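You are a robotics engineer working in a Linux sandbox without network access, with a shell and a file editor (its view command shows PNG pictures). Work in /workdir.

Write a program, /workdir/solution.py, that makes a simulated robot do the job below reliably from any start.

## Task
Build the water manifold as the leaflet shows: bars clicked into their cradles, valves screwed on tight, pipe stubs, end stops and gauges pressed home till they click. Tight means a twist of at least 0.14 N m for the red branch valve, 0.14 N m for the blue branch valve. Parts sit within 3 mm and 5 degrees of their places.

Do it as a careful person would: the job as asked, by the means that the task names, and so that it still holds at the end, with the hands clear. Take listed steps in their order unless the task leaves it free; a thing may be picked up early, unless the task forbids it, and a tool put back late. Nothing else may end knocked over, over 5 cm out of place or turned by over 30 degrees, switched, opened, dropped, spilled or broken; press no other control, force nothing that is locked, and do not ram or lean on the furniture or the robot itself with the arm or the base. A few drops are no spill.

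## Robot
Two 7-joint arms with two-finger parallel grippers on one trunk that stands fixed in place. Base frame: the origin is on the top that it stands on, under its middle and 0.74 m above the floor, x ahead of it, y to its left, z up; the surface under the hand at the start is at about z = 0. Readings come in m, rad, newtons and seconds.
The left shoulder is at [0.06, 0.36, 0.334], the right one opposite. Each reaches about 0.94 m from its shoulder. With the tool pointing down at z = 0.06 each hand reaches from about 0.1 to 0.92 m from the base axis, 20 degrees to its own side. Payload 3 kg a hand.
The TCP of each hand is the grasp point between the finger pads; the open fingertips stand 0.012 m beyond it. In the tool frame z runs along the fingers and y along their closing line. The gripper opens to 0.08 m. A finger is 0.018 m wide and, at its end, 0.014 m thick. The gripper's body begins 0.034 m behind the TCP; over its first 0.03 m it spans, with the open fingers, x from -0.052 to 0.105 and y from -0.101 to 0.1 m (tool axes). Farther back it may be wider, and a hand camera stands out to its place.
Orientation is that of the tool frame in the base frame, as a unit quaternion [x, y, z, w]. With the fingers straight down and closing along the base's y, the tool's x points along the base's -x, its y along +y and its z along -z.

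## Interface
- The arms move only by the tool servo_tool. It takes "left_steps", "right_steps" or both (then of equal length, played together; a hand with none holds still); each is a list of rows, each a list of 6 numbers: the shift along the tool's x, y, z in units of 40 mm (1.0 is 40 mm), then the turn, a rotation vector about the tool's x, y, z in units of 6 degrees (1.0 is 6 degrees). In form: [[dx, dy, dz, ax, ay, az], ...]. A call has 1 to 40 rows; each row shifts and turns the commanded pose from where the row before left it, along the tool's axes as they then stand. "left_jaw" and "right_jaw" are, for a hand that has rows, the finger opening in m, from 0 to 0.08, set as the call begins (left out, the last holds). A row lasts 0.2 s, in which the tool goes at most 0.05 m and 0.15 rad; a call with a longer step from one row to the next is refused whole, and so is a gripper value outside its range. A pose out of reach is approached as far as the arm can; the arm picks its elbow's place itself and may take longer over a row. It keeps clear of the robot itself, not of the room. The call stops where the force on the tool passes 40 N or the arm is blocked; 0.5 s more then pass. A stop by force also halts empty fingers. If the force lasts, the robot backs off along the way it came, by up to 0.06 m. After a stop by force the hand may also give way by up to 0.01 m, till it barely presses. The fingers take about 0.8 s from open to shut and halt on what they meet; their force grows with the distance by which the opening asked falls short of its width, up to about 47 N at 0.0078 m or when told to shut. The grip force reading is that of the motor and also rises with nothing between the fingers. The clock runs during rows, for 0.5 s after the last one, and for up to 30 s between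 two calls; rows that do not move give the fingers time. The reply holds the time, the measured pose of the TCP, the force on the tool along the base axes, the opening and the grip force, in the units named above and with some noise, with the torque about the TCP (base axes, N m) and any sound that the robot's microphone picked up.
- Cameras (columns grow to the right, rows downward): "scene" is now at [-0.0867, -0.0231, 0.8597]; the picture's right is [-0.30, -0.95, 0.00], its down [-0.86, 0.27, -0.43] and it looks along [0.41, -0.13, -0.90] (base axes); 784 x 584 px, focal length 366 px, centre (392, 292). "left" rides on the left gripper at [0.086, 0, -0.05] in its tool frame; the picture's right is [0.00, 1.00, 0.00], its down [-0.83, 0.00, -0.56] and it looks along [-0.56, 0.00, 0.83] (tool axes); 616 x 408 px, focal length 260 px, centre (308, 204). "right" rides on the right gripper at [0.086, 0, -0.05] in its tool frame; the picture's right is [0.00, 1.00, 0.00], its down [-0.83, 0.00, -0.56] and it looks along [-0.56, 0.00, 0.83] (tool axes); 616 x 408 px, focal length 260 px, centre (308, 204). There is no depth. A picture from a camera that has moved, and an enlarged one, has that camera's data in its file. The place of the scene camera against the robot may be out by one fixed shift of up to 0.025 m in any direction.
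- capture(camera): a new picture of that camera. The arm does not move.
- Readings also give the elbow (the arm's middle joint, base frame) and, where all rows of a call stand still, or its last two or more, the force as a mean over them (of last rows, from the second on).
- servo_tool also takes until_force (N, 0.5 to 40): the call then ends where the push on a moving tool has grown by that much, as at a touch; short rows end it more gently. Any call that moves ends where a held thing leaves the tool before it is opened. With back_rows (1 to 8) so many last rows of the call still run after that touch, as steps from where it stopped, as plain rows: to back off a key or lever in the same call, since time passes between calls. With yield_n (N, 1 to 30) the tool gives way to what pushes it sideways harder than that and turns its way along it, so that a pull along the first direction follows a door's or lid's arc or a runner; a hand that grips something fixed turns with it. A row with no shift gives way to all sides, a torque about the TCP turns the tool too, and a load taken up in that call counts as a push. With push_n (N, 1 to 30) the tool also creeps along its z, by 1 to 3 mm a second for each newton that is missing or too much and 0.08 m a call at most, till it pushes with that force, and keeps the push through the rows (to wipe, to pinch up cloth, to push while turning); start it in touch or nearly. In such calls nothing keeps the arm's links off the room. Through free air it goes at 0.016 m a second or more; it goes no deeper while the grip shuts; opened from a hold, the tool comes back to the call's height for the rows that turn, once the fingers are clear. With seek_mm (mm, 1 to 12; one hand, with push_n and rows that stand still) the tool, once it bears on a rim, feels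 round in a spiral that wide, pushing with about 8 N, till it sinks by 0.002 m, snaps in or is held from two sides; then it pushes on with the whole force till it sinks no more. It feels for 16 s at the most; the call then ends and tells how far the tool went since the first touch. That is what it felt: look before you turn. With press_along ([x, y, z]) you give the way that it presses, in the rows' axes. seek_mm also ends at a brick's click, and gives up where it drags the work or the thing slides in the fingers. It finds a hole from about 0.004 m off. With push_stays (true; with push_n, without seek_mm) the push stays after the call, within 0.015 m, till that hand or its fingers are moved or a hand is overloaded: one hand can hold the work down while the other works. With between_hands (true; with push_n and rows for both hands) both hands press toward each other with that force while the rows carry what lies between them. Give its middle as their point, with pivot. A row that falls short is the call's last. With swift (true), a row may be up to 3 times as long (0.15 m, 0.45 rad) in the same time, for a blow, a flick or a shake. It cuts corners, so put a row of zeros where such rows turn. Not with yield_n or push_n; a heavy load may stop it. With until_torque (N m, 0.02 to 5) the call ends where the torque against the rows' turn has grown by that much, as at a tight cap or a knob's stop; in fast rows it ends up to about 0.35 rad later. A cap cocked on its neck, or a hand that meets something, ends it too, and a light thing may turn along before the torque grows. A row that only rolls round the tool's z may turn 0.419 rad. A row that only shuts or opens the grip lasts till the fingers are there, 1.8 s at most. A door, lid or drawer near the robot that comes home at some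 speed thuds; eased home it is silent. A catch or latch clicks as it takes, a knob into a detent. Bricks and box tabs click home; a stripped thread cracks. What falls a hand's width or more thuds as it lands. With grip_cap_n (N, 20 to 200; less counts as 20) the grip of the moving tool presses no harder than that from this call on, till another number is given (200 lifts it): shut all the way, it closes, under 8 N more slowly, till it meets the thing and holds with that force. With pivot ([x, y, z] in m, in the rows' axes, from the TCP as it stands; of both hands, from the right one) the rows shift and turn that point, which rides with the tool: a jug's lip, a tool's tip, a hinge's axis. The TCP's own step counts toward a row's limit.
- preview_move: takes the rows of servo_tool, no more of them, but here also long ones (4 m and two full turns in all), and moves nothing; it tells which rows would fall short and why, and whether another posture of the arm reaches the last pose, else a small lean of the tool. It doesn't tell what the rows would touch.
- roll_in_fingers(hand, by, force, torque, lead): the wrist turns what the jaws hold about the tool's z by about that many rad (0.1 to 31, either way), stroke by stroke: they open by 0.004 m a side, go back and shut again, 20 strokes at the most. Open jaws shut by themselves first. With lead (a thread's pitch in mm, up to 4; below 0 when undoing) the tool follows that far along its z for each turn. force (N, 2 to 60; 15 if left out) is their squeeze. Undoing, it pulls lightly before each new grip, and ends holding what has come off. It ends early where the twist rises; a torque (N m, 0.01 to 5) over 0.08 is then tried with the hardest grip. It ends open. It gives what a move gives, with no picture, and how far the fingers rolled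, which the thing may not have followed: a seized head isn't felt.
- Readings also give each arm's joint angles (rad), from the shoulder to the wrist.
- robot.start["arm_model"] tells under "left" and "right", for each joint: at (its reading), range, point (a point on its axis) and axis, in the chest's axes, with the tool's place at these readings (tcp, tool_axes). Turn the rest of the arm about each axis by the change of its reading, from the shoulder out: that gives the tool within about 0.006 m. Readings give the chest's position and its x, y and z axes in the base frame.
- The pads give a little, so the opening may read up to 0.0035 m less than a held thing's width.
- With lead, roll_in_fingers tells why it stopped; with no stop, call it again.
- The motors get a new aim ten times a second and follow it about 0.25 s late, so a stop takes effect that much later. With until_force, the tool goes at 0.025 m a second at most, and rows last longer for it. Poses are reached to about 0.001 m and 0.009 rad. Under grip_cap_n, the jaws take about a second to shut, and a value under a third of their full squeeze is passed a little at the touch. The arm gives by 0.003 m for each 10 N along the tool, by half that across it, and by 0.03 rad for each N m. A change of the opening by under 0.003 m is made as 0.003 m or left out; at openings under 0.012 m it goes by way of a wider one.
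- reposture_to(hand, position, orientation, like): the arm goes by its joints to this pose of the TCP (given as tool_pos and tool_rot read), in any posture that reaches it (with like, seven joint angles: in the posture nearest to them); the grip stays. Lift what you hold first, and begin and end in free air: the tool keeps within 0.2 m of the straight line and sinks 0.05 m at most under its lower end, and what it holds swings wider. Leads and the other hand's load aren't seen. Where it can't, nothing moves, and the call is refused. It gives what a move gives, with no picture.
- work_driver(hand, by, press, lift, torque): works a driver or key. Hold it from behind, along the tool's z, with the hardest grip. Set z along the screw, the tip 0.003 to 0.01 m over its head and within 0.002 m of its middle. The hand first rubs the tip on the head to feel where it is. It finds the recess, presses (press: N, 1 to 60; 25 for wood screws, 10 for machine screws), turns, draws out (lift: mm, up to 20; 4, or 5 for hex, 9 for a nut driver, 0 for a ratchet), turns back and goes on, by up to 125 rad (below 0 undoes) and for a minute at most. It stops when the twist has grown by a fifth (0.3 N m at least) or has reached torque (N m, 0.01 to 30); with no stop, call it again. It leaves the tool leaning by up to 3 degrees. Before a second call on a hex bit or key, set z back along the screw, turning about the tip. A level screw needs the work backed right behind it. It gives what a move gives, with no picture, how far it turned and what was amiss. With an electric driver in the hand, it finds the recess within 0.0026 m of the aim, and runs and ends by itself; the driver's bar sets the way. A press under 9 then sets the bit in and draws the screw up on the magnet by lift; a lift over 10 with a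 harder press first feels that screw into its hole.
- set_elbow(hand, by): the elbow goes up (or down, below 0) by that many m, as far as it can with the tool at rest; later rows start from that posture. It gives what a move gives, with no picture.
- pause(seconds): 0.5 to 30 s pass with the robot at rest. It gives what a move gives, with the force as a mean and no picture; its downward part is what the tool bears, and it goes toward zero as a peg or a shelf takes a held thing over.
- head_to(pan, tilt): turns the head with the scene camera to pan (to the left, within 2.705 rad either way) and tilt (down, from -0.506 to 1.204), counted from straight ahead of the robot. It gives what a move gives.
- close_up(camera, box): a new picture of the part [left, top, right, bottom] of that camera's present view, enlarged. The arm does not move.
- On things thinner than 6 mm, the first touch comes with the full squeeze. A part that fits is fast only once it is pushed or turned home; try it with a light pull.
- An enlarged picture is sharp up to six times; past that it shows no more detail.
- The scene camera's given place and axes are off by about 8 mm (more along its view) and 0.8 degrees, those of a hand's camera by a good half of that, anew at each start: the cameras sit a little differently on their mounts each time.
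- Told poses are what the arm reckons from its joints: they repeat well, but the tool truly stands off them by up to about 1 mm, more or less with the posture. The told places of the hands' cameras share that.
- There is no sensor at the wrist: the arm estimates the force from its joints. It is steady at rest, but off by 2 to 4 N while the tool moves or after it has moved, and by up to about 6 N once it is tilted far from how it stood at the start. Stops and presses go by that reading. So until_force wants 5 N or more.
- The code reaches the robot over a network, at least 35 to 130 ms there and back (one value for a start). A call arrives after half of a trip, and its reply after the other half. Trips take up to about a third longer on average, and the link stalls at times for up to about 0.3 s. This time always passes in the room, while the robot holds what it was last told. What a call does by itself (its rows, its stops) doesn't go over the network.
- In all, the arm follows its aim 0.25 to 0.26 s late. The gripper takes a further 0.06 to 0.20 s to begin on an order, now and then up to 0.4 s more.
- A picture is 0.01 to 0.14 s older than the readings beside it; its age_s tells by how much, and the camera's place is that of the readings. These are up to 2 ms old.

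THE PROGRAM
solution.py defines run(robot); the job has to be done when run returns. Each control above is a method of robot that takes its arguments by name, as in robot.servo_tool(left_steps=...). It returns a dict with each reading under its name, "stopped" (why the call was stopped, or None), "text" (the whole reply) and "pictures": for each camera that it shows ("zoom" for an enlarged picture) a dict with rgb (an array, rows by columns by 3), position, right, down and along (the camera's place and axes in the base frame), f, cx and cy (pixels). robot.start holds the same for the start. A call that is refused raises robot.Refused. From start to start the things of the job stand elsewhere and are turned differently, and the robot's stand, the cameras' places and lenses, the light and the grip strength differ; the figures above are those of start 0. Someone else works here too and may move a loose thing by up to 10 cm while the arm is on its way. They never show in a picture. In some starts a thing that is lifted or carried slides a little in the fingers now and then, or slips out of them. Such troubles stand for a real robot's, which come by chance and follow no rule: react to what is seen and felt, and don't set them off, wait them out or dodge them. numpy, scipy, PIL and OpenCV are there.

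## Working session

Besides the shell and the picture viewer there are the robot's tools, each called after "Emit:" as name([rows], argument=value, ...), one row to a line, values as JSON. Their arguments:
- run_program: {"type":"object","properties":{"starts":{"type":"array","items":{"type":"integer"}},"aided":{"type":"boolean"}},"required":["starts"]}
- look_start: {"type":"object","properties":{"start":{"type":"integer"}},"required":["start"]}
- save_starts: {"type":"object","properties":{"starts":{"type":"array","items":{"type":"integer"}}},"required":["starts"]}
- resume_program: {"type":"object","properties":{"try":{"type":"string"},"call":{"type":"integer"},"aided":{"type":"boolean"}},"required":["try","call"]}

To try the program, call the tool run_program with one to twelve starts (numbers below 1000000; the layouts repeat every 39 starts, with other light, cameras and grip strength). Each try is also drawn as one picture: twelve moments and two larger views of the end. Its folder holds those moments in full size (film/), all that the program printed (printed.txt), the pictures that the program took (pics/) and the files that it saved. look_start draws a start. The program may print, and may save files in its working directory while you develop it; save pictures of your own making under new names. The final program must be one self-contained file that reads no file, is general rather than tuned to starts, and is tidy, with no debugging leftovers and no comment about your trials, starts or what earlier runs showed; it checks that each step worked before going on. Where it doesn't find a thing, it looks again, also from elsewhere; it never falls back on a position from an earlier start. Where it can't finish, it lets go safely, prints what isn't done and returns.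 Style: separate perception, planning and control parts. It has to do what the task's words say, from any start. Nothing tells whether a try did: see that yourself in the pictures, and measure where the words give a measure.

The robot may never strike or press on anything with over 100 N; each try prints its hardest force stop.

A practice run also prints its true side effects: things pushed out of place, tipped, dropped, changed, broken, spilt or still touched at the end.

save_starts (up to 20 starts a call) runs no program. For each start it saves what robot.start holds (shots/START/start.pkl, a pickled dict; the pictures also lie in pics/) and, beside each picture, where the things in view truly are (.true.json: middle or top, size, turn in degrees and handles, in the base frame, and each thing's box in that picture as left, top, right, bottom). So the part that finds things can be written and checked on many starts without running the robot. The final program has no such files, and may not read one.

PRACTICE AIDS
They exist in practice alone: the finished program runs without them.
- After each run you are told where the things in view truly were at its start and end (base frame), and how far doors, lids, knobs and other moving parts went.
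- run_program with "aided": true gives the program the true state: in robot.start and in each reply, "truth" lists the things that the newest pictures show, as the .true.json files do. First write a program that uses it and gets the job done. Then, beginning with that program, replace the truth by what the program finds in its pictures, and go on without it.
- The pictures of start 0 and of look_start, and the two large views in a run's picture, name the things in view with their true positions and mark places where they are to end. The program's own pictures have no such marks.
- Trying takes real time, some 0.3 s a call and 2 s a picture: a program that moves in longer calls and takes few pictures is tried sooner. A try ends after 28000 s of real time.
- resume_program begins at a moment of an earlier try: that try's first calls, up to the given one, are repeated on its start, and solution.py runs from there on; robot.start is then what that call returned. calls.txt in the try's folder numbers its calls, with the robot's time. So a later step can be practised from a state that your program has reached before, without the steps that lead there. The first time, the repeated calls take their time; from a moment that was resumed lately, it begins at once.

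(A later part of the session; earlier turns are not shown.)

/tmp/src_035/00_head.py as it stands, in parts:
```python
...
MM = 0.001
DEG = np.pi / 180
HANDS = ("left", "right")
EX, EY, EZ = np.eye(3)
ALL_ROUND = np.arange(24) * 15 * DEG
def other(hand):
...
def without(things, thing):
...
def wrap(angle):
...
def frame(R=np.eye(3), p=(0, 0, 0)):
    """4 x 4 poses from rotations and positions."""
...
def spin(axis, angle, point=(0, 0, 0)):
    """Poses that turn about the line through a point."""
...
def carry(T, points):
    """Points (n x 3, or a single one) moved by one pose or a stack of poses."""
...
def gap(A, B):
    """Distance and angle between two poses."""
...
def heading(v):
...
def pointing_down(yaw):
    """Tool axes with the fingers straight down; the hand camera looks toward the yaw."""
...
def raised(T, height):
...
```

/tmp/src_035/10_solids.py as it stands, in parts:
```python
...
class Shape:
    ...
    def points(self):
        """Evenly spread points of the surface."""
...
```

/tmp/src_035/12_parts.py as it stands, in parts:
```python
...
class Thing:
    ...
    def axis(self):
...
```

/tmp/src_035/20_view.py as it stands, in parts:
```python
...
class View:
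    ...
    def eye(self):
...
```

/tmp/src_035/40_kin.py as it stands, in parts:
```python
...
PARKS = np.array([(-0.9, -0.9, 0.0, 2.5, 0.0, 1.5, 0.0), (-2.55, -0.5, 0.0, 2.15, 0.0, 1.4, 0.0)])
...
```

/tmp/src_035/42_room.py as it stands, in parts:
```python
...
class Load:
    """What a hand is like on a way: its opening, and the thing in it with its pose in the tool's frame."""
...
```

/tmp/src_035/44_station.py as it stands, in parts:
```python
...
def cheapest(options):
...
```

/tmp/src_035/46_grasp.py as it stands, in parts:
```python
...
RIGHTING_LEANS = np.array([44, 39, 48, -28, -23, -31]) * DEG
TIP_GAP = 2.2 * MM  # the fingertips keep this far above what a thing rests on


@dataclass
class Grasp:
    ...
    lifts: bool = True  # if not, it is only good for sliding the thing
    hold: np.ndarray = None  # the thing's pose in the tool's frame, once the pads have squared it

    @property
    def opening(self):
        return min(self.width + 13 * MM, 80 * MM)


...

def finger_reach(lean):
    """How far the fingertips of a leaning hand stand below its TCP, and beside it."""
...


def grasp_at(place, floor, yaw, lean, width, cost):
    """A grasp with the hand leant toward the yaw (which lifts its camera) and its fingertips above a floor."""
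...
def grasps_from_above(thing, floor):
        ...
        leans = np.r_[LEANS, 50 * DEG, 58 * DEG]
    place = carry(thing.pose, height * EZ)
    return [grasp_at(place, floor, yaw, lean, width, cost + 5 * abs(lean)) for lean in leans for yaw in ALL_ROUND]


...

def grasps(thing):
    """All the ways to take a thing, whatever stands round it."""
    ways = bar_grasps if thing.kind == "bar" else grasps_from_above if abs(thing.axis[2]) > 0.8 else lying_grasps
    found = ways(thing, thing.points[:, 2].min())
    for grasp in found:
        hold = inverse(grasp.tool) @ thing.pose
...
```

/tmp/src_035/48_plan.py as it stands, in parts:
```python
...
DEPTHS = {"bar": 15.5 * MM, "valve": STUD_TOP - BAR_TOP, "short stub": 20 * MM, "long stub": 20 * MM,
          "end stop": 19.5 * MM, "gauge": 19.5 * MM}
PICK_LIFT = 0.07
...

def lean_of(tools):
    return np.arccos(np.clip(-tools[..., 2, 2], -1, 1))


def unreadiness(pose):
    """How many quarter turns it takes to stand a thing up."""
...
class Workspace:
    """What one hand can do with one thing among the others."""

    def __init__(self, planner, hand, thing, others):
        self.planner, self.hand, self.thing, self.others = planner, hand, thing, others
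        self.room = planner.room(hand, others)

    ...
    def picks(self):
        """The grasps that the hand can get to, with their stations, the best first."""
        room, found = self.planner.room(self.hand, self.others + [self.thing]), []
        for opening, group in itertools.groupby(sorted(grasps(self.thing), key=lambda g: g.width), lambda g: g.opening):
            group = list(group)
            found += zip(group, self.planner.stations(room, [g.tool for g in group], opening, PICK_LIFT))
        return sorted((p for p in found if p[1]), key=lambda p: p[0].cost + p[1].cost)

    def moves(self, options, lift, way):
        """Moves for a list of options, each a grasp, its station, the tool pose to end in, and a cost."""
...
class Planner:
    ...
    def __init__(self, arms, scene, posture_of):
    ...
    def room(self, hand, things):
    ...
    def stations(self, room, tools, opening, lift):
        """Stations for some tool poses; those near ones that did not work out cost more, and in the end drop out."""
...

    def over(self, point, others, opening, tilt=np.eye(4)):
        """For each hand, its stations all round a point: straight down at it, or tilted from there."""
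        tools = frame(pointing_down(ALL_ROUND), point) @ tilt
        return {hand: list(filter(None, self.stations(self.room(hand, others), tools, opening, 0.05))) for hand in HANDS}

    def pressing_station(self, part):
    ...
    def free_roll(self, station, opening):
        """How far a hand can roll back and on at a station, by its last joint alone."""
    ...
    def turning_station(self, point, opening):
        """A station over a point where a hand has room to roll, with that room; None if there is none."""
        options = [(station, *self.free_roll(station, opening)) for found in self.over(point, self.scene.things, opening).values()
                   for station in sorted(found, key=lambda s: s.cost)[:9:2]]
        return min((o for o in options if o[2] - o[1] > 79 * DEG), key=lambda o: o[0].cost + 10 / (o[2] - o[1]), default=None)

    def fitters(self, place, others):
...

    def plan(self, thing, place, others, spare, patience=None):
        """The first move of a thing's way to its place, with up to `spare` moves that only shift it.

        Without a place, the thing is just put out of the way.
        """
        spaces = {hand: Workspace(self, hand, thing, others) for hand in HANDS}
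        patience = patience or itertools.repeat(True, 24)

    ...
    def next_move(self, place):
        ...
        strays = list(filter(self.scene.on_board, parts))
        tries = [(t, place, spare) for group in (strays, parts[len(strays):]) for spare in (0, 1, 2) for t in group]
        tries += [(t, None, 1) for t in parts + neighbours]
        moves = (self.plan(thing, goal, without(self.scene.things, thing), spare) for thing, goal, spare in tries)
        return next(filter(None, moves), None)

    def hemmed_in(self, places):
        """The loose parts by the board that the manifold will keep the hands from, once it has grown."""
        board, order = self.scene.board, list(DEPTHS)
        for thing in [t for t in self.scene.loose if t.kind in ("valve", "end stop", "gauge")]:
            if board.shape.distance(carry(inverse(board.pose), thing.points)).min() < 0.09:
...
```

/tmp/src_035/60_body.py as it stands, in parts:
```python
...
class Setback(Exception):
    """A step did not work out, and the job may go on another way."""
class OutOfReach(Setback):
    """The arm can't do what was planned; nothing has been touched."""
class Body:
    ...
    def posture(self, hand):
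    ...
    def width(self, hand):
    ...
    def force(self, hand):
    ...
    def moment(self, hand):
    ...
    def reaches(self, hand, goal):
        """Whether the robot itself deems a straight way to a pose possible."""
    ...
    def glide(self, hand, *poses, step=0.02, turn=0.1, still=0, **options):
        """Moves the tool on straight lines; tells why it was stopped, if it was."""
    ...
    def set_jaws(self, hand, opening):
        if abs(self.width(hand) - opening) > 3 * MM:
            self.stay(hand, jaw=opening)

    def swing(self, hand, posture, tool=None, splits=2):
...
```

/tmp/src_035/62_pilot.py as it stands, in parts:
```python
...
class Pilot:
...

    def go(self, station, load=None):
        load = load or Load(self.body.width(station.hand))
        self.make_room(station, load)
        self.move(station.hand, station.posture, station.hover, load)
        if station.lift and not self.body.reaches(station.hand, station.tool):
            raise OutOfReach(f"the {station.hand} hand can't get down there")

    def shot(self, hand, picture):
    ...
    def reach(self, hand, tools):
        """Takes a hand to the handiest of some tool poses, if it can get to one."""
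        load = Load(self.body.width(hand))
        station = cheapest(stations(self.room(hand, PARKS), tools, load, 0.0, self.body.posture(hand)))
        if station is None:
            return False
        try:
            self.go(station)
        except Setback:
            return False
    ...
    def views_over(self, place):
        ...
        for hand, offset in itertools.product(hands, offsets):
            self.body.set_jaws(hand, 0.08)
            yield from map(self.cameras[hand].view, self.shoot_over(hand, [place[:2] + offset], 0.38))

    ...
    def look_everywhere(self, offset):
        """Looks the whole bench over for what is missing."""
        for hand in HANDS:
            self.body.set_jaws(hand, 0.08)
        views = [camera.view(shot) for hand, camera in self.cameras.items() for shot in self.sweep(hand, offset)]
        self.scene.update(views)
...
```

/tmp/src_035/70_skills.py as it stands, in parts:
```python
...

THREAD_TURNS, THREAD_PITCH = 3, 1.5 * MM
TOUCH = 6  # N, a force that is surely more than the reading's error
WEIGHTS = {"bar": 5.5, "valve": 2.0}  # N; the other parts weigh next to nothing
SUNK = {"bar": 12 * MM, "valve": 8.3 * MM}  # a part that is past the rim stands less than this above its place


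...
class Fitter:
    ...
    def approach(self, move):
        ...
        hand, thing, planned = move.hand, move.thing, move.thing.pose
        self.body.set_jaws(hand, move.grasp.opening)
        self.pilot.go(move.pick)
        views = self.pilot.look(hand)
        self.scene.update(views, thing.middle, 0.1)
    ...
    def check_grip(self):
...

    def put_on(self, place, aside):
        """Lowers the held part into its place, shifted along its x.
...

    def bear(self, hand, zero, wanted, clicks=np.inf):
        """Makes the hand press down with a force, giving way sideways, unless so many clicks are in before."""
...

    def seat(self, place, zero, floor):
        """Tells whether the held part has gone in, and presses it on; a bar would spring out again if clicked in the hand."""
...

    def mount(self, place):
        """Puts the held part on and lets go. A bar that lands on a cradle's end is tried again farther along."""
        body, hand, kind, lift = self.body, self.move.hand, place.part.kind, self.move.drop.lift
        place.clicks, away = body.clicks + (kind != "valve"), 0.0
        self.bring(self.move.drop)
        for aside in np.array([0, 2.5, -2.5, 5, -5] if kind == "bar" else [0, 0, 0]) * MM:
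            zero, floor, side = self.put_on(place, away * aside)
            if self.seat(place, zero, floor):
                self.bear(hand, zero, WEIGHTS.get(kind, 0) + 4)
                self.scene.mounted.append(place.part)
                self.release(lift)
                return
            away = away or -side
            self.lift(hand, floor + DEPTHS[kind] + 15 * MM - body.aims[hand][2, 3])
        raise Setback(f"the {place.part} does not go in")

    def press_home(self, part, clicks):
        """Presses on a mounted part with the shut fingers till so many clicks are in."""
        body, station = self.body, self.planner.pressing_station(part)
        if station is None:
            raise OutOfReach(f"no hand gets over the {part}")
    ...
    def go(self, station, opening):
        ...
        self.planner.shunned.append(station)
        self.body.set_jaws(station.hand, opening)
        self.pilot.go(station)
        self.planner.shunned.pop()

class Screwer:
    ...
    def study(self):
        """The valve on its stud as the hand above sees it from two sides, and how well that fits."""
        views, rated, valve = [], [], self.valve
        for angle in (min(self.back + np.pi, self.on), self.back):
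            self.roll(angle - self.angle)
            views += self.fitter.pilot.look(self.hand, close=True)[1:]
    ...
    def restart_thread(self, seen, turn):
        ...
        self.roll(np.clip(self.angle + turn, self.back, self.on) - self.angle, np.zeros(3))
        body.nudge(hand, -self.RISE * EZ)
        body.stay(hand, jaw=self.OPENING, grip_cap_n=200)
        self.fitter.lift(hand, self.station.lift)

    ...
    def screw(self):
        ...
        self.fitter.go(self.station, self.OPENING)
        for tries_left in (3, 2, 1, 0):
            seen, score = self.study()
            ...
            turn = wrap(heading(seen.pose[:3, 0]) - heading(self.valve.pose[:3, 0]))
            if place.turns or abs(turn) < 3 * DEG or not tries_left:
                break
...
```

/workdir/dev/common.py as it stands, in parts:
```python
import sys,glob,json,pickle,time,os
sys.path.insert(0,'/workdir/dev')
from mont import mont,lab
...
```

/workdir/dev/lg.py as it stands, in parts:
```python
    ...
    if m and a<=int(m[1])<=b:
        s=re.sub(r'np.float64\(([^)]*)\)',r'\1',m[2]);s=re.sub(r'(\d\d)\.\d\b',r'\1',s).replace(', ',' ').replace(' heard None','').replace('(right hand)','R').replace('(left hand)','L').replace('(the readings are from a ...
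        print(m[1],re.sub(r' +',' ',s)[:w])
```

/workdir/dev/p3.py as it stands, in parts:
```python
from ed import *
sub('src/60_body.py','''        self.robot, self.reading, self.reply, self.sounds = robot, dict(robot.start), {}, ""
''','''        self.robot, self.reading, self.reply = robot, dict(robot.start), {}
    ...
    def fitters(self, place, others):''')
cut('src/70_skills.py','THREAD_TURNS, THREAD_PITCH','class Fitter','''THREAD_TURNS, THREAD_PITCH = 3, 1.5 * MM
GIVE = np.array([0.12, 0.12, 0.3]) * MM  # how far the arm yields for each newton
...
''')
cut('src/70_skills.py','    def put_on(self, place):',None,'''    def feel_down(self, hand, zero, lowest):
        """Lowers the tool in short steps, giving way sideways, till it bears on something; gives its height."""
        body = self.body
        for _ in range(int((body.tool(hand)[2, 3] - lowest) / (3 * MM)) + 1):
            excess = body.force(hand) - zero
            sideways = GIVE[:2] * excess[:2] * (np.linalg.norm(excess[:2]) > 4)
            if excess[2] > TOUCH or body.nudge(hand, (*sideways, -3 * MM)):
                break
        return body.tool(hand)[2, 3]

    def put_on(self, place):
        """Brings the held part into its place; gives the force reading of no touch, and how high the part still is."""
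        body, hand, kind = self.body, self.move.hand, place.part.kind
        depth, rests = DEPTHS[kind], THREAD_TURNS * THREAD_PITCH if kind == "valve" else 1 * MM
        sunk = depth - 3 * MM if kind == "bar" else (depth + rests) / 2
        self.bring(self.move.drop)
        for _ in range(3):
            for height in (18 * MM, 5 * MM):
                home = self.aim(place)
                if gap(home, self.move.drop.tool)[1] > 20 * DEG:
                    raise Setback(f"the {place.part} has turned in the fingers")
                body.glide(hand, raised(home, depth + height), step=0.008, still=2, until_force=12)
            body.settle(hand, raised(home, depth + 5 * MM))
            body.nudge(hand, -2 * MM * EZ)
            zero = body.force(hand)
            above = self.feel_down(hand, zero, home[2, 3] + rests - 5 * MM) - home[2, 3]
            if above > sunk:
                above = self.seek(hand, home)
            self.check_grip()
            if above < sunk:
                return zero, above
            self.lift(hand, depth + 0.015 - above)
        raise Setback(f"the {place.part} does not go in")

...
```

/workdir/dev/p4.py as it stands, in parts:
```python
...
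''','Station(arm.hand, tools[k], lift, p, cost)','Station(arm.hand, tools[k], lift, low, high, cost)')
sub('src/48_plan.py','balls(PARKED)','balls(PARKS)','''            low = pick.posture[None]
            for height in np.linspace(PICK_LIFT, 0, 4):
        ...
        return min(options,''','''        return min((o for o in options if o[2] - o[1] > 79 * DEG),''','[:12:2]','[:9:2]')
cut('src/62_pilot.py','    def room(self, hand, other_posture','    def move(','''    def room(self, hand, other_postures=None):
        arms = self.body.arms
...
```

```bash
cd /workdir && cat > dev/t_es.py <<'E'
from common import *
d='runs/035_start6';ims=[];cl=[]
for tag,n,specs,things,extra in dumps(d):
    if tag=='update' and n in (1874,1881+7,1963,2589,2596,2632,2657,2665,2681,2695,2701,1859) and specs:
        v=view_of(d,specs[0]);p={1874:(.527,-.316),1888:(.527,-.316),1963:(.53,-.316),2589:(.561,-.372),2596:(.561,-.372),2632:(.561,-.372),1859:(.485,-.31)}.get(n,(.319,-.725))
        p=np.r_[p,.012];ims.append(lab(crop(v,np.ascontiguousarray(v.rgb[...,::-1]),p,.03,200),n));cl.append(crop(v,showclass(v),p,.03,200))
cv2.imwrite('v/a.png',mont(ims[:6]+cl[:6]+ims[6:]+cl[6:],6))
E
python3 dev/t_es.py
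```

```text
(no output)
```

View /workdir/v/a.png

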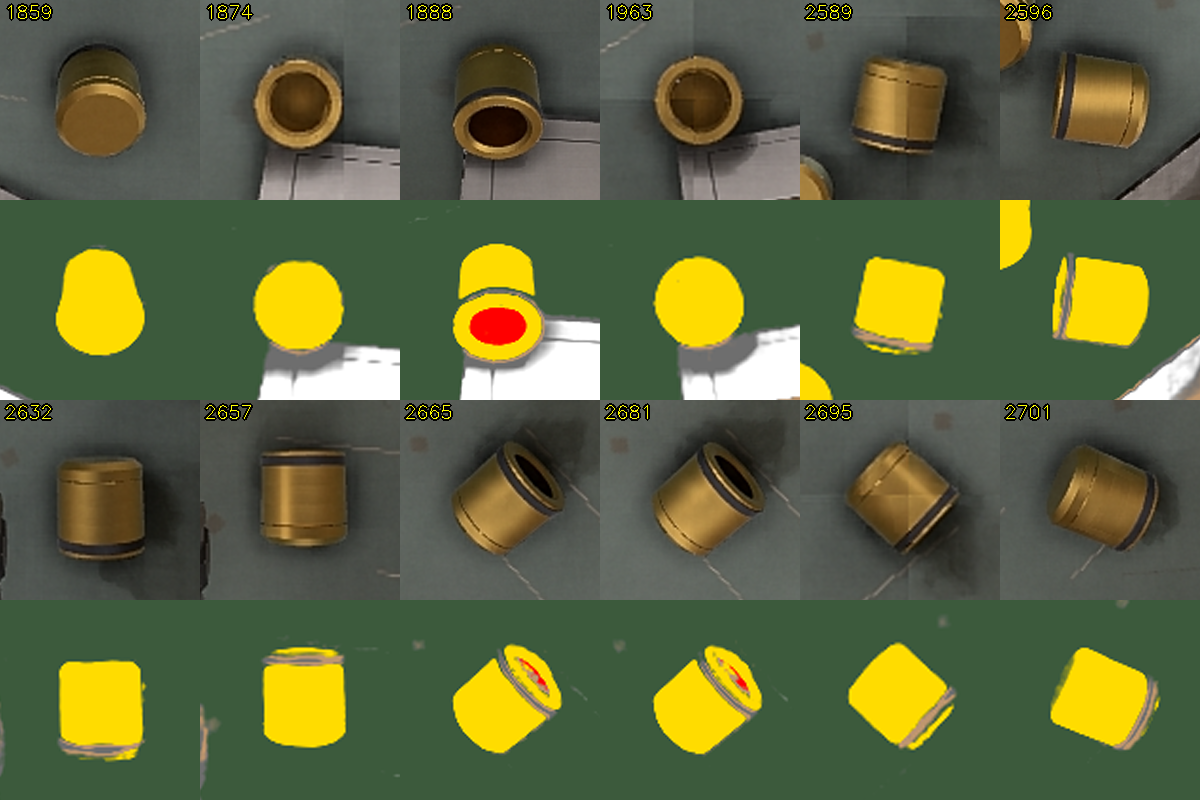

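```bash
cd /workdir && for s in 37 31 30 16; do echo "== $s"; grep "PLAN\|NOT SEATED\|SETBACK\|UNDO\|pop\|limit at\|PRESS_H" runs/035_start$s/log.txt | grep -B1 "NOT SEATED\|SETBACK\|UNDO\|pop\|limit at" | grep -v "^--" | cut -c8-135 | sed 's/\(\.[0-9]\)\b//g; s/(the readings are from after the stop)//' | head -${N:-24}; done
```

```text
== 37
#671 PLAN blue valve 1s right mount blue valve [183, -805, 29] w 24 lean [0, 0] to [362, -169, 105] cost 2
#700     servo None heard pop pos [360, -170, 111] F [2, 1, -1] w 0.0247
#710     servo e tool passed its limit at 40 N  heard None pos [360, -170, 107] F [1
#712     servo e tool passed its limit at 52 N  heard None pos [362, -169, 107] F [-
#716 PRESS_HOME blue bar 1 2
#735     repos None heard pop pos [362, -169, 199] F [0, -0, 0] w 0.0359
== 31
#149 PLAN blue bar 9s right mount blue bar [535, -724, 20] w 28 lean [0, 0] to [312, -200, 38] cost 4
#186   NOT SEATED 5
#201   NOT SEATED 6
#217   NOT SEATED 6
#231   NOT SEATED 7
#247   NOT SEATED 6
#248 SETBACK right the blue bar does not go in w 0.028
#342 PLAN red bar 5s right mount red bar [92, 31, 20] w 28 lean [0, 0] to [218, -160, 38] cost 9
#391     servo None heard pop pos [218, -159, 39] F [-0, -1, -1] w 0.041
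#938 PLAN red valve 2s left mount red valve [252, 83, 29] w 24 lean [15, 15] to [218, -280, 105] cost 8
#975 SETBACK left no hand has room to turn the red valve w 0.0378
#976 SETBACK left no hand has room to turn the red valve w 0.0378
#977 SETBACK left no hand has room to turn the red valve w 0.0378
#978 UNDO red valve [214, -280, 77]
#1008 PLAN red valve 5s left carry red valve [343, 257, 14] w 24 lean [44, 46] to [512, 367, 60] cost 4
#1021 SETBACK left the left arm was stopped: stopped (left hand): the held thing left the tool; the commanded pose is now the me
#1063 PLAN red valve 1s left mount red valve [512, 361, 29] w 24 lean [15, 15] to [218, -280, 105] cost 6
#1089     servo e tool passed its limit at 46 N  heard pop pos [218, -285, 134] F [0
#1095   NOT SEATED 22
#1109   NOT SEATED 21
#1123   NOT SEATED 22
#1124 SETBACK left the red valve does not go in w 0.0228
#1199 PLAN red valve 1s left mount red valve [511, 362, 29] w 24 lean [15, 15] to [218, -280, 105] cost 8
#1221     servo e tool passed its limit at 46 N  heard None pos [235, -278, 159] F [
== 30
#236 PLAN red bar 4s left mount red bar [122, 106, 20] w 28 lean [0, 0] to [217, -200, 38] cost 4
#249 SETBACK left the red bar slipped out of the fingers w 0
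#265 PLAN red bar 4s left mount red bar [119, 108, 20] w 28 lean [0, 0] to [217, -200, 38] cost 5
#308   NOT SEATED 4
#344 PLAN blue valve 1s left mount blue valve [492, 360, 29] w 24 lean [0, 0] to [312, -279, 105] cost 2
#376     servo  row 3 (left hand): it sank and bears again, or is held from two sides heard pop pos [312, -280, 110] F [1.
#719 PLAN blue valve 1s right mount blue valve [212, -780, 29] w 24 lean [0, 0] to [312, -119, 105] cost 2
#747     servo e tool passed its limit at 40 N  heard None pos [311, -119, 110] F [-
#863 PLAN red valve 2s left mount red valve [256, 13, 29] w 24 lean [15, 15] to [217, -280, 105] cost 5
#903 SETBACK left no hand has room to turn the red valve w 0.0375
#904 SETBACK left no hand has room to turn the red valve w 0.0375
#905 SETBACK left no hand has room to turn the red valve w 0.0375
#906 UNDO red valve [213, -280, 77]
#966 PLAN red valve 1s left mount red valve [492, 359, 29] w 24 lean [15, 15] to [217, -280, 105] cost 6
#982     repos None heard pop pos [221, -283, 161] F [4, -0, 24] w 0.023
#986 SETBACK left the red valve has turned in the fingers w 0.0228
#1023 PLAN red valve 1s left mount red valve [491, 359, 29] w 24 lean [15, 15] to [217, -280, 105] cost 6
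#1038     repos e tool passed its limit at 40 N  heard None pos [239, -269, 158] F [
#1038 SETBACK left the left arm was stopped: stopped (left hand): the force on the tool passed its limit at 40 N (the readings a
#1072 PLAN red valve 1s left mount red valve [490, 358, 29] w 24 lean [15, 15] to [217, -280, 105] cost 9
#1092     servo e tool passed its limit at 46 N  heard None pos [232, -275, 159] F [
#1097     servo e tool passed its limit at 48 N  heard None pos [234, -276, 159] F [
#1098     servo e tool passed its limit at 45 N  heard None pos [235, -278, 158] F [
#1101   NOT SEATED 51
== 16
#179 PLAN blue bar 2s right mount blue bar [174, -675, 20] w 28 lean [0, 0] to [312, -179, 38] cost 4
#217     servo None heard pop pos [312, -179, 38] F [-0, 0, 0] w 0.0411
#245 PLAN red bar 10s left mount red bar [148, 77, 20] w 28 lean [0, 0] to [218, -199, 38] cost 5
#246 SETBACK left the left arm has no free way w 0.0411
#691 PLAN blue valve 1s right mount blue valve [214, -774, 29] w 24 lean [0, 0] to [312, -119, 105] cost 2
#753     servo None heard pop pos [311, -119, 110] F [-1, -3, 1] w 0.0229
#822 PLAN red valve 1s left mount red valve [271, 64, 29] w 24 lean [15, 15] to [218, -279, 105] cost 6
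#838 SETBACK left the red valve slipped out of the fingers w 0
#870 PLAN red valve 1s left mount red valve [493, 365, 29] w 24 lean [15, 15] to [218, -279, 105] cost 6
#906 SETBACK left no hand has room to turn the red valve w 0.038
#907 SETBACK left no hand has room to turn the red valve w 0.038
#908 SETBACK left no hand has room to turn the red valve w 0.038
#909 UNDO red valve [214, -279, 77]
#997 PLAN red valve 1s left mount red valve [514, 345, 29] w 24 lean [15, 15] to [218, -279, 105] cost 6
#1014     repos None heard pop pos [222, -283, 156] F [6, -2, 15] w 0.0247
#1018 SETBACK left the red valve has turned in the fingers w 0.0244
#1054 PLAN red valve 1s left mount red valve [511, 346, 29] w 24 lean [15, 15] to [218, -279, 105] cost 8
#1078     servo e tool passed its limit at 47 N  heard None pos [230, -275, 145] F [
#1079     servo e tool passed its limit at 43 N  heard None pos [232, -274, 144] F [
#1082   NOT SEATED 30
#1092     servo e tool passed its limit at 46 N  heard None pos [236, -264, 136] F [
#1093     servo e tool passed its limit at 44 N  heard None pos [235, -266, 137] F [
#1097   NOT SEATED 20
#1107     servo e tool passed its limit at 41 N  heard None pos [236, -265, 127] F [
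```

```bash
cd /workdir && python3 dev/lg.py 035 37 690 760 130 | head -30; python3 dev/cl.py 035 37 696 714 | cut -c1-150; python3 dev/cl.py 035 37 731 736 | cut -c1-150; echo; python3 dev/lg.py 035 31 149 248 130 | grep -v "aim part\|NOT S" | head -24
```

```text
690  hold 0.75 [-0.6 -0.0 0.6] [0.0 -0.1 0.3]
690  aim part-nominal [-0.3 0.2 -0.0] tool [361 -169 105]
694  hold 0.72 [-0.3 -0.0 0.3] [0.0 -0.1 0.1]
694  aim part-nominal [-0.6 0.1 0.0] tool [360 -169 105]
700  servo None heard pop pos [360 -170 111] F [2.3 1.3 -1.5] w 0.0247
701  on: aside 0.0 side -1.0 above 5.4 F [-2.6 -1.8 10]
710  servo e tool passed its limit at 40 N pos [360 -170 107] F [1.5 1.2 -0.9] w 0.0247
712  servo e tool passed its limit at 52 N pos [362 -169 107] F [-4.6 -0.4 5.8] w 0.0247
712  press False F [-6.0 -0.0 6.0] zero [1.0 0.0 -0.0]
714  release at home+ [1.4 0.2 1.5] [0.1 -0.5 0.3]
716 PRESS_HOME blue bar 1 2
716  pressing ('right' [-40 -11 42] 50 5.9)
732  servo None heard snap pos [375 -290 62] F [2.0 0.2 25] w 0.0
732  press True F [-0.0 -1.0 25] zero [2.0 1.0 0.0]
733  turning ('right' [-230 75] 2.2)
733 SCREW blue valve [362 -169 48]
735  repos None heard pop pos [362 -169 199] F [0.5 -0.8 0.1] w 0.0359
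745  valve 0.65 [0.1 -0.1 7.1] [0.0 0.0 1.4]
696 990.7 ser mv [0. 0. 0.] rz 0  -> [ 360.8 -169.8  123. ] F [ 0.  0. -1.] M [-0.17  0.08  0.04] w24.7  
697 992.1 ser mv [-0. -0. -2.] rz 0  -> [ 361.  -169.6  120.8] F [ 1.  0. -0.] M [-0.08  0.15 -0.07] w24.7  
698 993.6 ser mv [-0. -0. -3.] rz 0  -> [ 361.4 -170.3  117.6] F [ 1.  1. -1.] M [-0.33  0.11 -0.06] w24.7  
699 996.0 ser mv [ 0. -0. -3.] rz 0  -> [ 361.2 -170.1  115. ] F [ 2. -0. -0.] M [-0.07 -0.1  -0.05] w24.7  
700 997.6 ser mv [-0. -0. -3.] rz 0  -> [ 360.3 -170.1  111.3] F [ 2.  1. -1.] M [-0.25 -0.07 -0.09] w24.7 pop 
701 999.1 ser mv [-0. -0. -3.] rz 0  -> [ 360.7 -170.1  111.2] F [-1. -2. 10.] M [-0.24  0.08 -0.06] w24.7  
702 1000.6 ser mv [-0.3 -0.2 -1.8] rz 0  -> [ 361.6 -169.8  111. ] F [-3. -5. 19.] M [-0.37  0.14 -0.08] w24.7  
703 1001.9 ser mv [-0.5 -0.6  0.8] rz 0  -> [ 360.8 -169.9  111. ] F [-1. -2. 12.] M [-0.3  -0.07 -0.06] w24.7  
704 1003.3 ser mv [-0.3 -0.2 -1.4] rz 0  -> [ 360.9 -169.9  111. ] F [-3. -3. 17.] M [-0.31 -0.06 -0.07] w24.7  
705 1004.7 ser mv [-0.5 -0.4  0.2] rz 0  -> [ 360.9 -169.9  111. ] F [-2.  0. 15.] M [-0.3  -0.03 -0.06] w24.7  
706 1006.1 ser mv [-0.4  0.  -1.6] rz 0  -> [ 360.9 -169.8  110.7] F [-2. -3. 23.] M [-0.3  -0.03 -0.04] w24.7  
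707 1007.5 ser mv [-0.4 -0.4  0.7] rz 0  -> [ 360.9 -169.9  110.7] F [-1. -2. 19.] M [-0.29 -0.03 -0.05] w24.7  
708 1008.8 ser mv [-0.2 -0.3 -1.7] rz 0  -> [ 360.9 -169.9  109.7] F [-2. -0. 24.] M [-0.29 -0.03  0.04] w24.7  
709 1010.2 ser mv [-0.4 -0.  -1.6] rz 0  -> [ 361.  -169.9  109.2] F [-0. -2. 24.] M [-0.24 -0.03  0.  ] w24.7  
710 1011.2 ser mv [-0.2 -0.2 -1.6] rz 0  -> [ 360.9 -170.1  107.2] F [-3. -1. 30.] M [-0.27  0.06 -0.03] w24.7  STOP
711 1012.6 ser mv [-0.5 -0.2 -1.1] rz 0  -> [ 360.9 -170.1  107.2] F [-2. -1.  7.] M [-0.28  0.13 -0.05] w24.7  
712 1014.1 ser mv [-0.3 -0.1 -8.2] rz 0  -> [ 362.3 -169.5  107.2] F [-5. -0.  6.] M [-0.37  0.09  0.04] w24.7  STOP
713 1015.5 ser mv [-0.7 -0.1  0.1] rz 0  -> [ 362.2 -169.6  107.4] F [-1.  0.  1.] M [-0.27  0.02  0.  ] w24.7  
714 1016.9 ser mv [-0.2 -0.  -1.4] rz 0  -> [ 362.2 -169.5  107.3] F [-2. -1.  5.] M [-0.29  0.1  -0.06] w24.7  
731 1042.4 ser mv [-0.1 -0.1 -1.6] rz 0  -> [ 374.6 -290.2   63. ] F [ 2.  1. 22.] M [-0.23  0.11 -0.38] w0.0  
732 1043.8 ser mv [-0.1 -0.1 -1.5] rz 0  -> [ 375.4 -290.    62.5] F [ 2.  0. 25.] M [-0.19  0.18 -0.45] w0.0 snap 
733 1045.3 ser mv [-0.2 -0.1 56.9] rz 0  -> [ 372.6 -290.3  112.2] F [ 1.  1. -1.] M [-0.18  0.22 -0.38] w0.0  
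734 1051.7 ser mv [0. 0. 0.] rz 0 {'jaw': 0.036} -> [ 372.8 -289.7  112.2] F [ 1.  3. -1.] M [-0.17  0.27 -0.34] w31.7  
735 1054.0 rep mv [0. 0. 0.] rz 0  -> [ 362.3 -169.9  199.6] F [ 0. -1.  0.] M [-0.15  0.17  0.02] w35.9 pop 
736 1055.0 rep mv [0. 0. 0.] rz 0  -> [ 362.2 -170.   159.9] F [-0.  1. -0.] M [-0.24 -0.04 -0.04] w35.9  

149 PLAN blue bar 9s right mount blue bar [535 -724 20] w 28 lean [0.0 0.0] to [312 -200 38] cost 4.6
154  approach ([-0.1 -1.9 0.0] [0.0 0.0 0.6])
162  hold 0.97 [0.1 -0.1 -0.4] [-0.0 0.1 0.0]
162  took w 0.028 45
174  hold 0.95 [0.1 0.2 -0.1] [-0.0 0.1 -0.1]
178  hold 0.94 [0.1 0.1 -0.0] [-0.0 0.1 -0.1]
186  on: aside 0.0 side 1.0 above 5.7 F [-2.3 -4.2 9.6]
190  hold 0.96 [0.0 0.0 0.7] [-0.2 -0.8 0.0]
194  hold 0.96 [-0.0 0.0 0.0] [-0.0 -0.0 -0.0]
201  on: aside -2.5 side -1.0 above 6.7 F [-3.9 5.0 6.3]
205  hold 0.94 [0.1 0.0 0.5] [-0.1 1.9 -0.0]
209  hold 0.96 [0.0 -0.1 -0.1] [-0.0 -0.0 0.1]
217  on: aside 2.5 side 1.0 above 6.5 F [-2.1 -1.1 14]
221  hold 0.97 [-0.3 -0.0 0.5] [-0.2 -2.1 0.0]
225  hold 0.95 [-0.0 0.0 0.0] [-0.0 0.0 -0.0]
231  servo row 3 R: it sank and bears again or is held from two sides pos [311 -202 46] F [-1.1 -0.3 -5.4] w 0.028
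231  SEEK left 7.8 [-1.5 0.3 7.8]
231  on: aside -5.0 side 1.0 above 7.8 F [-1.8 1.3 7.1]
235  hold 0.75 [0.2 0.1 0.0] [0.2 6.4 -0.0]
239  hold 0.77 [-0.0 -0.0 -0.0] [0.0 -0.0 0.0]
247  on: aside 5.0 side 1.0 above 6.7 F [-2.0 -0.7 13]
248 SETBACK right the blue bar does not go in w 0.028
```

```bash
cd /workdir && cat dev/ed.py && cat > /tmp/e1.py <<'E'
import sys;sys.path.insert(0,'/workdir/dev')
from ed import *
# --- grasps
sub('src/46_grasp.py','''    hold: np.ndarray = None  # the thing's pose in the tool's frame, once the pads have squared it

    @property
    def opening(self):
        return min(self.width + 13 * MM, 80 * MM)
''','''    slack: float = 13 * MM  # how much wider than the thing the fingers open
    hold: np.ndarray = None  # the thing's pose in the tool's frame, once the pads have squared it

    @property
    def opening(self):
        return min(self.width + self.slack, 80 * MM)
''',
'''    place = carry(thing.pose, height * EZ)
    return [grasp_at(place, floor, yaw, lean, width, cost + 5 * abs(lean)) for lean in leans for yaw in ALL_ROUND]
''','''    place, front = carry(thing.pose, height * EZ), heading(thing.pose[:3, 0]) * (thing.kind == "valve")
    askew = 4 * (thing.kind == "valve") * (np.cos(6 * ALL_ROUND) < 0.5)  # a valve only sits true if held by its flats
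    return [grasp_at(place, floor, front + yaw, lean, width, cost + extra + 5 * abs(lean))
            for lean in leans for yaw, extra in zip(ALL_ROUND, askew)]
''',
'''def grasps(thing):
    """All the ways to take a thing, whatever stands round it."""
    ways = bar_grasps if thing.kind == "bar" else grasps_from_above if abs(thing.axis[2]) > 0.8 else lying_grasps
    found = ways(thing, thing.points[:, 2].min())
''','''def cramped_grasps(grasp, floor):
    """A grasp leant and turned a little, with the fingers less wide open, for where there's hardly any room."""
    for lean, turn in itertools.product(np.array([0, 7, -7]) * DEG, np.array([0, 10, -10]) * DEG):
        tool = spin(EZ, turn, grasp.tool[:3, 3]) @ grasp.tool @ spin(EY, lean)
        rise = floor + TIP_GAP + finger_reach(lean_of(tool))[0] - tool[2, 3]
        yield replace(grasp, tool=raised(tool, max(rise, 0)), slack=9 * MM, cost=grasp.cost + 1 + 4 * abs(turn))


def grasps(thing, cramped=False):
    """All the ways to take a thing, whatever stands round it."""
    ways = bar_grasps if thing.kind == "bar" else grasps_from_above if abs(thing.axis[2]) > 0.8 else lying_grasps
    floor = thing.points[:, 2].min()
    found = ways(thing, floor)
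    if cramped:
        found = [variant for grasp in found for variant in cramped_grasps(grasp, floor)]
''',
'''def finger_reach(lean):''','''def lean_of(tools):
    return np.arccos(np.clip(-tools[..., 2, 2], -1, 1))


def finger_reach(lean):''')
sub('src/48_plan.py','''def lean_of(tools):
    return np.arccos(np.clip(-tools[..., 2, 2], -1, 1))


''','',
'''        room, found = self.planner.room(self.hand, self.others + [self.thing]), []
        for opening, group in itertools.groupby(sorted(grasps(self.thing), key=lambda g: g.width), lambda g: g.opening):
            group = list(group)
            found += zip(group, self.planner.stations(room, [g.tool for g in group], opening, PICK_LIFT))
        return sorted((p for p in found if p[1]), key=lambda p: p[0].cost + p[1].cost)
''','''        room, found = self.planner.room(self.hand, self.others + [self.thing]), []
        ways = sorted(grasps(self.thing, self.cramped), key=lambda g: g.width)
        for opening, group in itertools.groupby(ways, lambda g: g.opening):
            group = list(group)
            found += zip(group, self.planner.stations(room, [g.tool for g in group], opening, PICK_LIFT))
        return sorted((p for p in found if p[1]), key=lambda p: p[0].cost + p[1].cost)
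''',
'''    def __init__(self, planner, hand, thing, others):
        self.planner, self.hand, self.thing, self.others = planner, hand, thing, others
''','''    def __init__(self, planner, hand, thing, others, cramped=False):
        self.planner, self.hand, self.thing, self.others, self.cramped = planner, hand, thing, others, cramped
''',
'''    def over(self, point, others, opening, tilt=np.eye(4)):
        """For each hand, its stations all round a point: straight down at it, or tilted from there."""
        tools = frame(pointing_down(ALL_ROUND), point) @ tilt
        return {hand: list(filter(None, self.stations(self.room(hand, others), tools, opening, 0.05))) for hand in HANDS}
''','''    def over(self, point, others, opening, tilt=np.eye(4), lift=0.05):
        """For each hand, its stations all round a point: straight down at it, or tilted from there."""
        tools = frame(pointing_down(ALL_ROUND), point) @ tilt
        return {hand: list(filter(None, self.stations(self.room(hand, others), tools, opening, lift))) for hand in HANDS}
''',
'''        options = [(station, *self.free_roll(station, opening)) for found in self.over(point, self.scene.things, opening).values()
                   for station in sorted(found, key=lambda s: s.cost)[:9:2]]
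        return min((o for o in options if o[2] - o[1] > 79 * DEG), key=lambda o: o[0].cost + 10 / (o[2] - o[1]), default=None)
''','''        for lift in (0.05, 0.025):
            found = self.over(point, self.scene.things, opening, lift=lift).values()
            options = [(s, *self.free_roll(s, opening)) for own in found for s in sorted(own, key=lambda s: s.cost)[:9:2]]
            options = [(station, back, on) for station, back, on in options if on - back > 79 * DEG]
            if options:
                return min(options, key=lambda o: o[0].cost + 10 / (o[2] - o[1]))
        return None
''',
'''    def plan(self, thing, place, others, spare, patience=None):
        """The first move of a thing's way to its place, with up to `spare` moves that only shift it.

        Without a place, the thing is just put out of the way.
        """
        spaces = {hand: Workspace(self, hand, thing, others) for hand in HANDS}
''','''    def plan(self, thing, place, others, spare, patience=None, cramped=False):
        """The first move of a thing's way to its place, with up to `spare` moves that only shift it.

        Without a place, the thing is just put out of the way.
        """
        spaces = {hand: Workspace(self, hand, thing, others, cramped) for hand in HANDS}
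''',
'''        tries = [(t, place, spare) for group in (strays, parts[len(strays):]) for spare in (0, 1, 2) for t in group]
        tries += [(t, None, 1) for t in parts + neighbours]
        moves = (self.plan(thing, goal, without(self.scene.things, thing), spare) for thing, goal, spare in tries)
        return next(filter(None, moves), None)
''','''        tries = [(t, place, spare) for group in (strays, parts[len(strays):]) for spare in (0, 1, 2) for t in group]
        return self.first_of(tries + [(t, None, 1) for t in parts + neighbours])

    def first_of(self, tries):
        """The first move that any of some tries (thing, place, spare moves) leads to; cramped grasps come last."""
        moves = (self.plan(thing, place, without(self.scene.things, thing), spare, cramped=cramped)
                 for cramped in (False, True) for thing, place, spare in tries)
        return next(filter(None, moves), None)
''')
# --- body, pilot
sub('src/60_body.py','''        if abs(self.width(hand) - opening) > 3 * MM:
            self.stay(hand, jaw=opening)
''','''        """Sets the empty fingers; they can't make a small change, and go by way of a narrower opening."""
        if 1.5 * MM < abs(self.width(hand) - opening) < 4 * MM and opening > 0.02:
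            self.stay(hand, jaw=opening - 8 * MM)
        if abs(self.width(hand) - opening) > 3 * MM:
            self.stay(hand, jaw=opening)
''')
sub('src/62_pilot.py','''    def go(self, station, load=None):
        load = load or Load(self.body.width(station.hand))
        self.make_room(station, load)
        self.move(station.hand, station.posture, station.hover, load)
        if station.lift and not self.body.reaches(station.hand, station.tool):
            raise OutOfReach(f"the {station.hand} hand can't get down there")
''','''    def go(self, station, load):
        self.make_room(station, load)
        self.move(station.hand, station.posture, station.hover, load)
        if station.lift and not self.body.reaches(station.hand, station.tool):
            raise OutOfReach(f"the {station.hand} hand can't get down there")

    def go_empty(self, station, opening):
        """Takes an empty hand to a station. Its fingers open only there, where they are known to have room."""
        body, hand = self.body, station.hand
        body.set_jaws(hand, min(opening, body.width(hand)))
        self.go(station, Load(body.width(hand)))
        body.set_jaws(hand, opening)
''',
'''        """Takes a hand to the handiest of some tool poses, if it can get to one."""
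        load = Load(self.body.width(hand))
        station = cheapest(stations(self.room(hand, PARKS), tools, load, 0.0, self.body.posture(hand)))
        if station is None:
            return False
        try:
            self.go(station)
''','''        """Takes a hand to the handiest of some tool poses and opens it wide, if it can get to one."""
        station = cheapest(stations(self.room(hand, PARKS), tools, Load(WIDE_OPEN), 0.0, self.body.posture(hand)))
        if station is None:
            return False
        try:
            self.go_empty(station, WIDE_OPEN)
''',
'''            self.body.set_jaws(hand, 0.08)
            yield''','''            yield''',
'''        for hand in HANDS:
            self.body.set_jaws(hand, 0.08)
''','')
sub('src/46_grasp.py','min(self.width + self.slack, 80 * MM)','min(self.width + self.slack, WIDE_OPEN)',
'TIP_GAP = 2.2 * MM  # the fingertips keep this far above what a thing rests on\n','TIP_GAP = 2.2 * MM  # the fingertips keep this far above what a thing rests on\nWIDE_OPEN = 80 * MM\n')
# --- skills
sub('src/70_skills.py','''        self.body.set_jaws(hand, move.grasp.opening)
        self.pilot.go(move.pick)
''','''        self.pilot.go_empty(move.pick, move.grasp.opening)
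''',
'''        self.body.set_jaws(station.hand, opening)
        self.pilot.go(station)
''','''        self.pilot.go_empty(station, opening)
''')
cut('src/70_skills.py','    def put_on(self, place, aside):','    def bear(self','''    def put_on(self, place):
        """Lowers the held part into its place; gives the force reading of no touch, and the tool's height when it's home."""
        body, hand, kind = self.body, self.move.hand, place.part.kind
        for height in DEPTHS[kind] + np.array([18, 5]) * MM:
            home = self.aim(place)
            if gap(home, self.move.drop.tool)[1] > 20 * DEG:
                raise Setback(f"the {place.part} has turned in the fingers")
            stopped = body.glide(hand, raised(home, height), step=0.008, still=2, until_force=12)
            if stopped and gap(body.tool(hand), raised(home, height))[0] > 4 * MM:
                raise Setback(f"something is where the {place.part} was to go")
        body.settle(hand, raised(home, height))
        body.nudge(hand, -2 * MM * EZ)
        zero, level, floor = body.force(hand), body.moment(hand), home[2, 3]
        self.feel_down(hand, zero, floor, 8 * MM)
        borne_at = np.cross(EZ, body.moment(hand) - level)
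        if self.feel_down(hand, zero, floor, -3 * MM) > (12 * MM if kind == "bar" else SUNK[kind]):
            self.seek(hand, home)
        if kind == "bar":
            along = place.part.pose[:3, 0]
            self.ease_in(hand, zero, floor, -np.copysign(1, borne_at @ along) * along)
        self.check_grip()
        return zero, floor

    def ease_in(self, hand, zero, floor, direction):
        """Draws a bar whose end rests on a cradle's wall along till it drops in: one way, then the other."""
        for way, steps in ((direction, 5), (-direction, 9)):
            for _ in range(steps):
                if self.feel_down(hand, zero, floor, -3 * MM) < SUNK["bar"]:
                    return
                if (zero - self.body.force(hand)) @ way > 12 or self.body.nudge(hand, 1 * MM * way):
                    break

''')
cut('src/70_skills.py','    def seat(self, place, zero, floor):','    def press_home(self','''    def mount(self, place):
        """Puts the held part on, presses it and lets go. A bar would spring out again if it were clicked in the hand."""
        body, hand, kind, lift = self.body, self.move.hand, place.part.kind, self.move.drop.lift
        self.bring(self.move.drop)
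        place.clicks = body.clicks + (kind != "valve")
        for _ in range(3):
            zero, floor = self.put_on(place)
            if body.tool(hand)[2, 3] < floor + SUNK[kind]:
                if kind == "valve":
                    self.bear(hand, zero, THREAD_PUSH)
                elif kind != "bar":
                    self.press(hand, zero, place.clicks)
                self.bear(hand, zero, WEIGHTS.get(kind, 0) + 4)
                self.scene.mounted.append(place.part)
                self.release(lift)
                return
            self.lift(hand, floor + DEPTHS[kind] + 15 * MM - body.aims[hand][2, 3])
        raise Setback(f"the {place.part} does not go in")

''')
sub('src/70_skills.py','''THREAD_TURNS, THREAD_PITCH = 3, 1.5 * MM
''','''THREAD_TURNS, THREAD_PITCH = 3, 1.5 * MM
THREAD_PUSH = 13  # N, to set a valve on the start of its thread
''',
'''SUNK = {"bar": 12 * MM, "valve": 8.3 * MM}  # a part that is past the rim stands less than this above its place
''','''# A part that has gone in stands less than this above its place.
SUNK = {**dict.fromkeys(DEPTHS, 10 * MM), "bar": 3.5 * MM, "valve": 8.3 * MM}
''',
'''        """The valve on its stud as the hand above sees it from two sides, and how well that fits."""
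        views, rated, valve = [], [], self.valve
        for angle in (min(self.back + np.pi, self.on), self.back):
''','''        """The valve on its stud as the hand above sees it from both sides of its lever, and how well that fits."""
        views, rated, valve = [], [], self.valve
        middle, aside = (self.back + self.on) / 2, np.array([35, -35]) * DEG
        facing = middle + wrap(heading(self.station.tool[:3, 0]) - heading(valve.pose[:3, 0]) - middle)
        for angle in np.clip(facing, self.back + aside[0], self.on - aside[0]) + aside:
''',
'''        body.nudge(hand, -self.RISE * EZ)
        body.stay(hand, jaw=self.OPENING, grip_cap_n=200)
''','''        body.nudge(hand, -self.RISE / 2 * EZ)
        zero = body.force(hand)
        for push in (THREAD_PUSH, WEIGHTS["valve"] + 4):
            self.fitter.bear(hand, zero, push)
        body.stay(hand, jaw=self.OPENING, grip_cap_n=200)
''',
'''        for tries_left in (3, 2, 1, 0):''','''        for tries_left in (2, 1, 0):''',
'''abs(turn) < 3 * DEG or not''','''abs(turn) < 3.3 * DEG or not''')
E
python3 /tmp/e1.py && grep -n "0\.08" src/*.py
```

```text
def sub(p,*pairs):
    p='/workdir/'+p;s=open(p).read()
    for a,b in zip(pairs[::2],pairs[1::2]):
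        assert s.count(a)==1,(p,s.count(a),a[:70]);s=s.replace(a,b)
    open(p,'w').write(s)
def cut(p,start,end,new):
    p='/workdir/'+p;s=open(p).read();assert s.count(start)==1,(s.count(start),start);i=s.index(start);j=s.index(end,i+1) if end else len(s)
    open(p,'w').write(s[:i]+new+s[j:])
src/20_view.py:21:    green = (-r - 0.6 * b)[np.abs(b + 0.08) < 0.15]
src/20_view.py:22:    return float(np.median(green[green > np.percentile(green, 90) - 0.08])) - 0.155
src/24_fit.py:141:    for step, count in ((1 * MM, 15), (0.3 * MM, 5), (0.08 * MM, 5)):
src/42_room.py:131:        for height in (0.04, 0.08, 0.13, 0.19, 0.26):
src/62_pilot.py:88:        return self.shoot_over(hand, np.add(places + [(0.08, side * 0.62)] * int(side * y > -0.15), offset))
src/80_job.py:72:            fitter.release(0.08)
```

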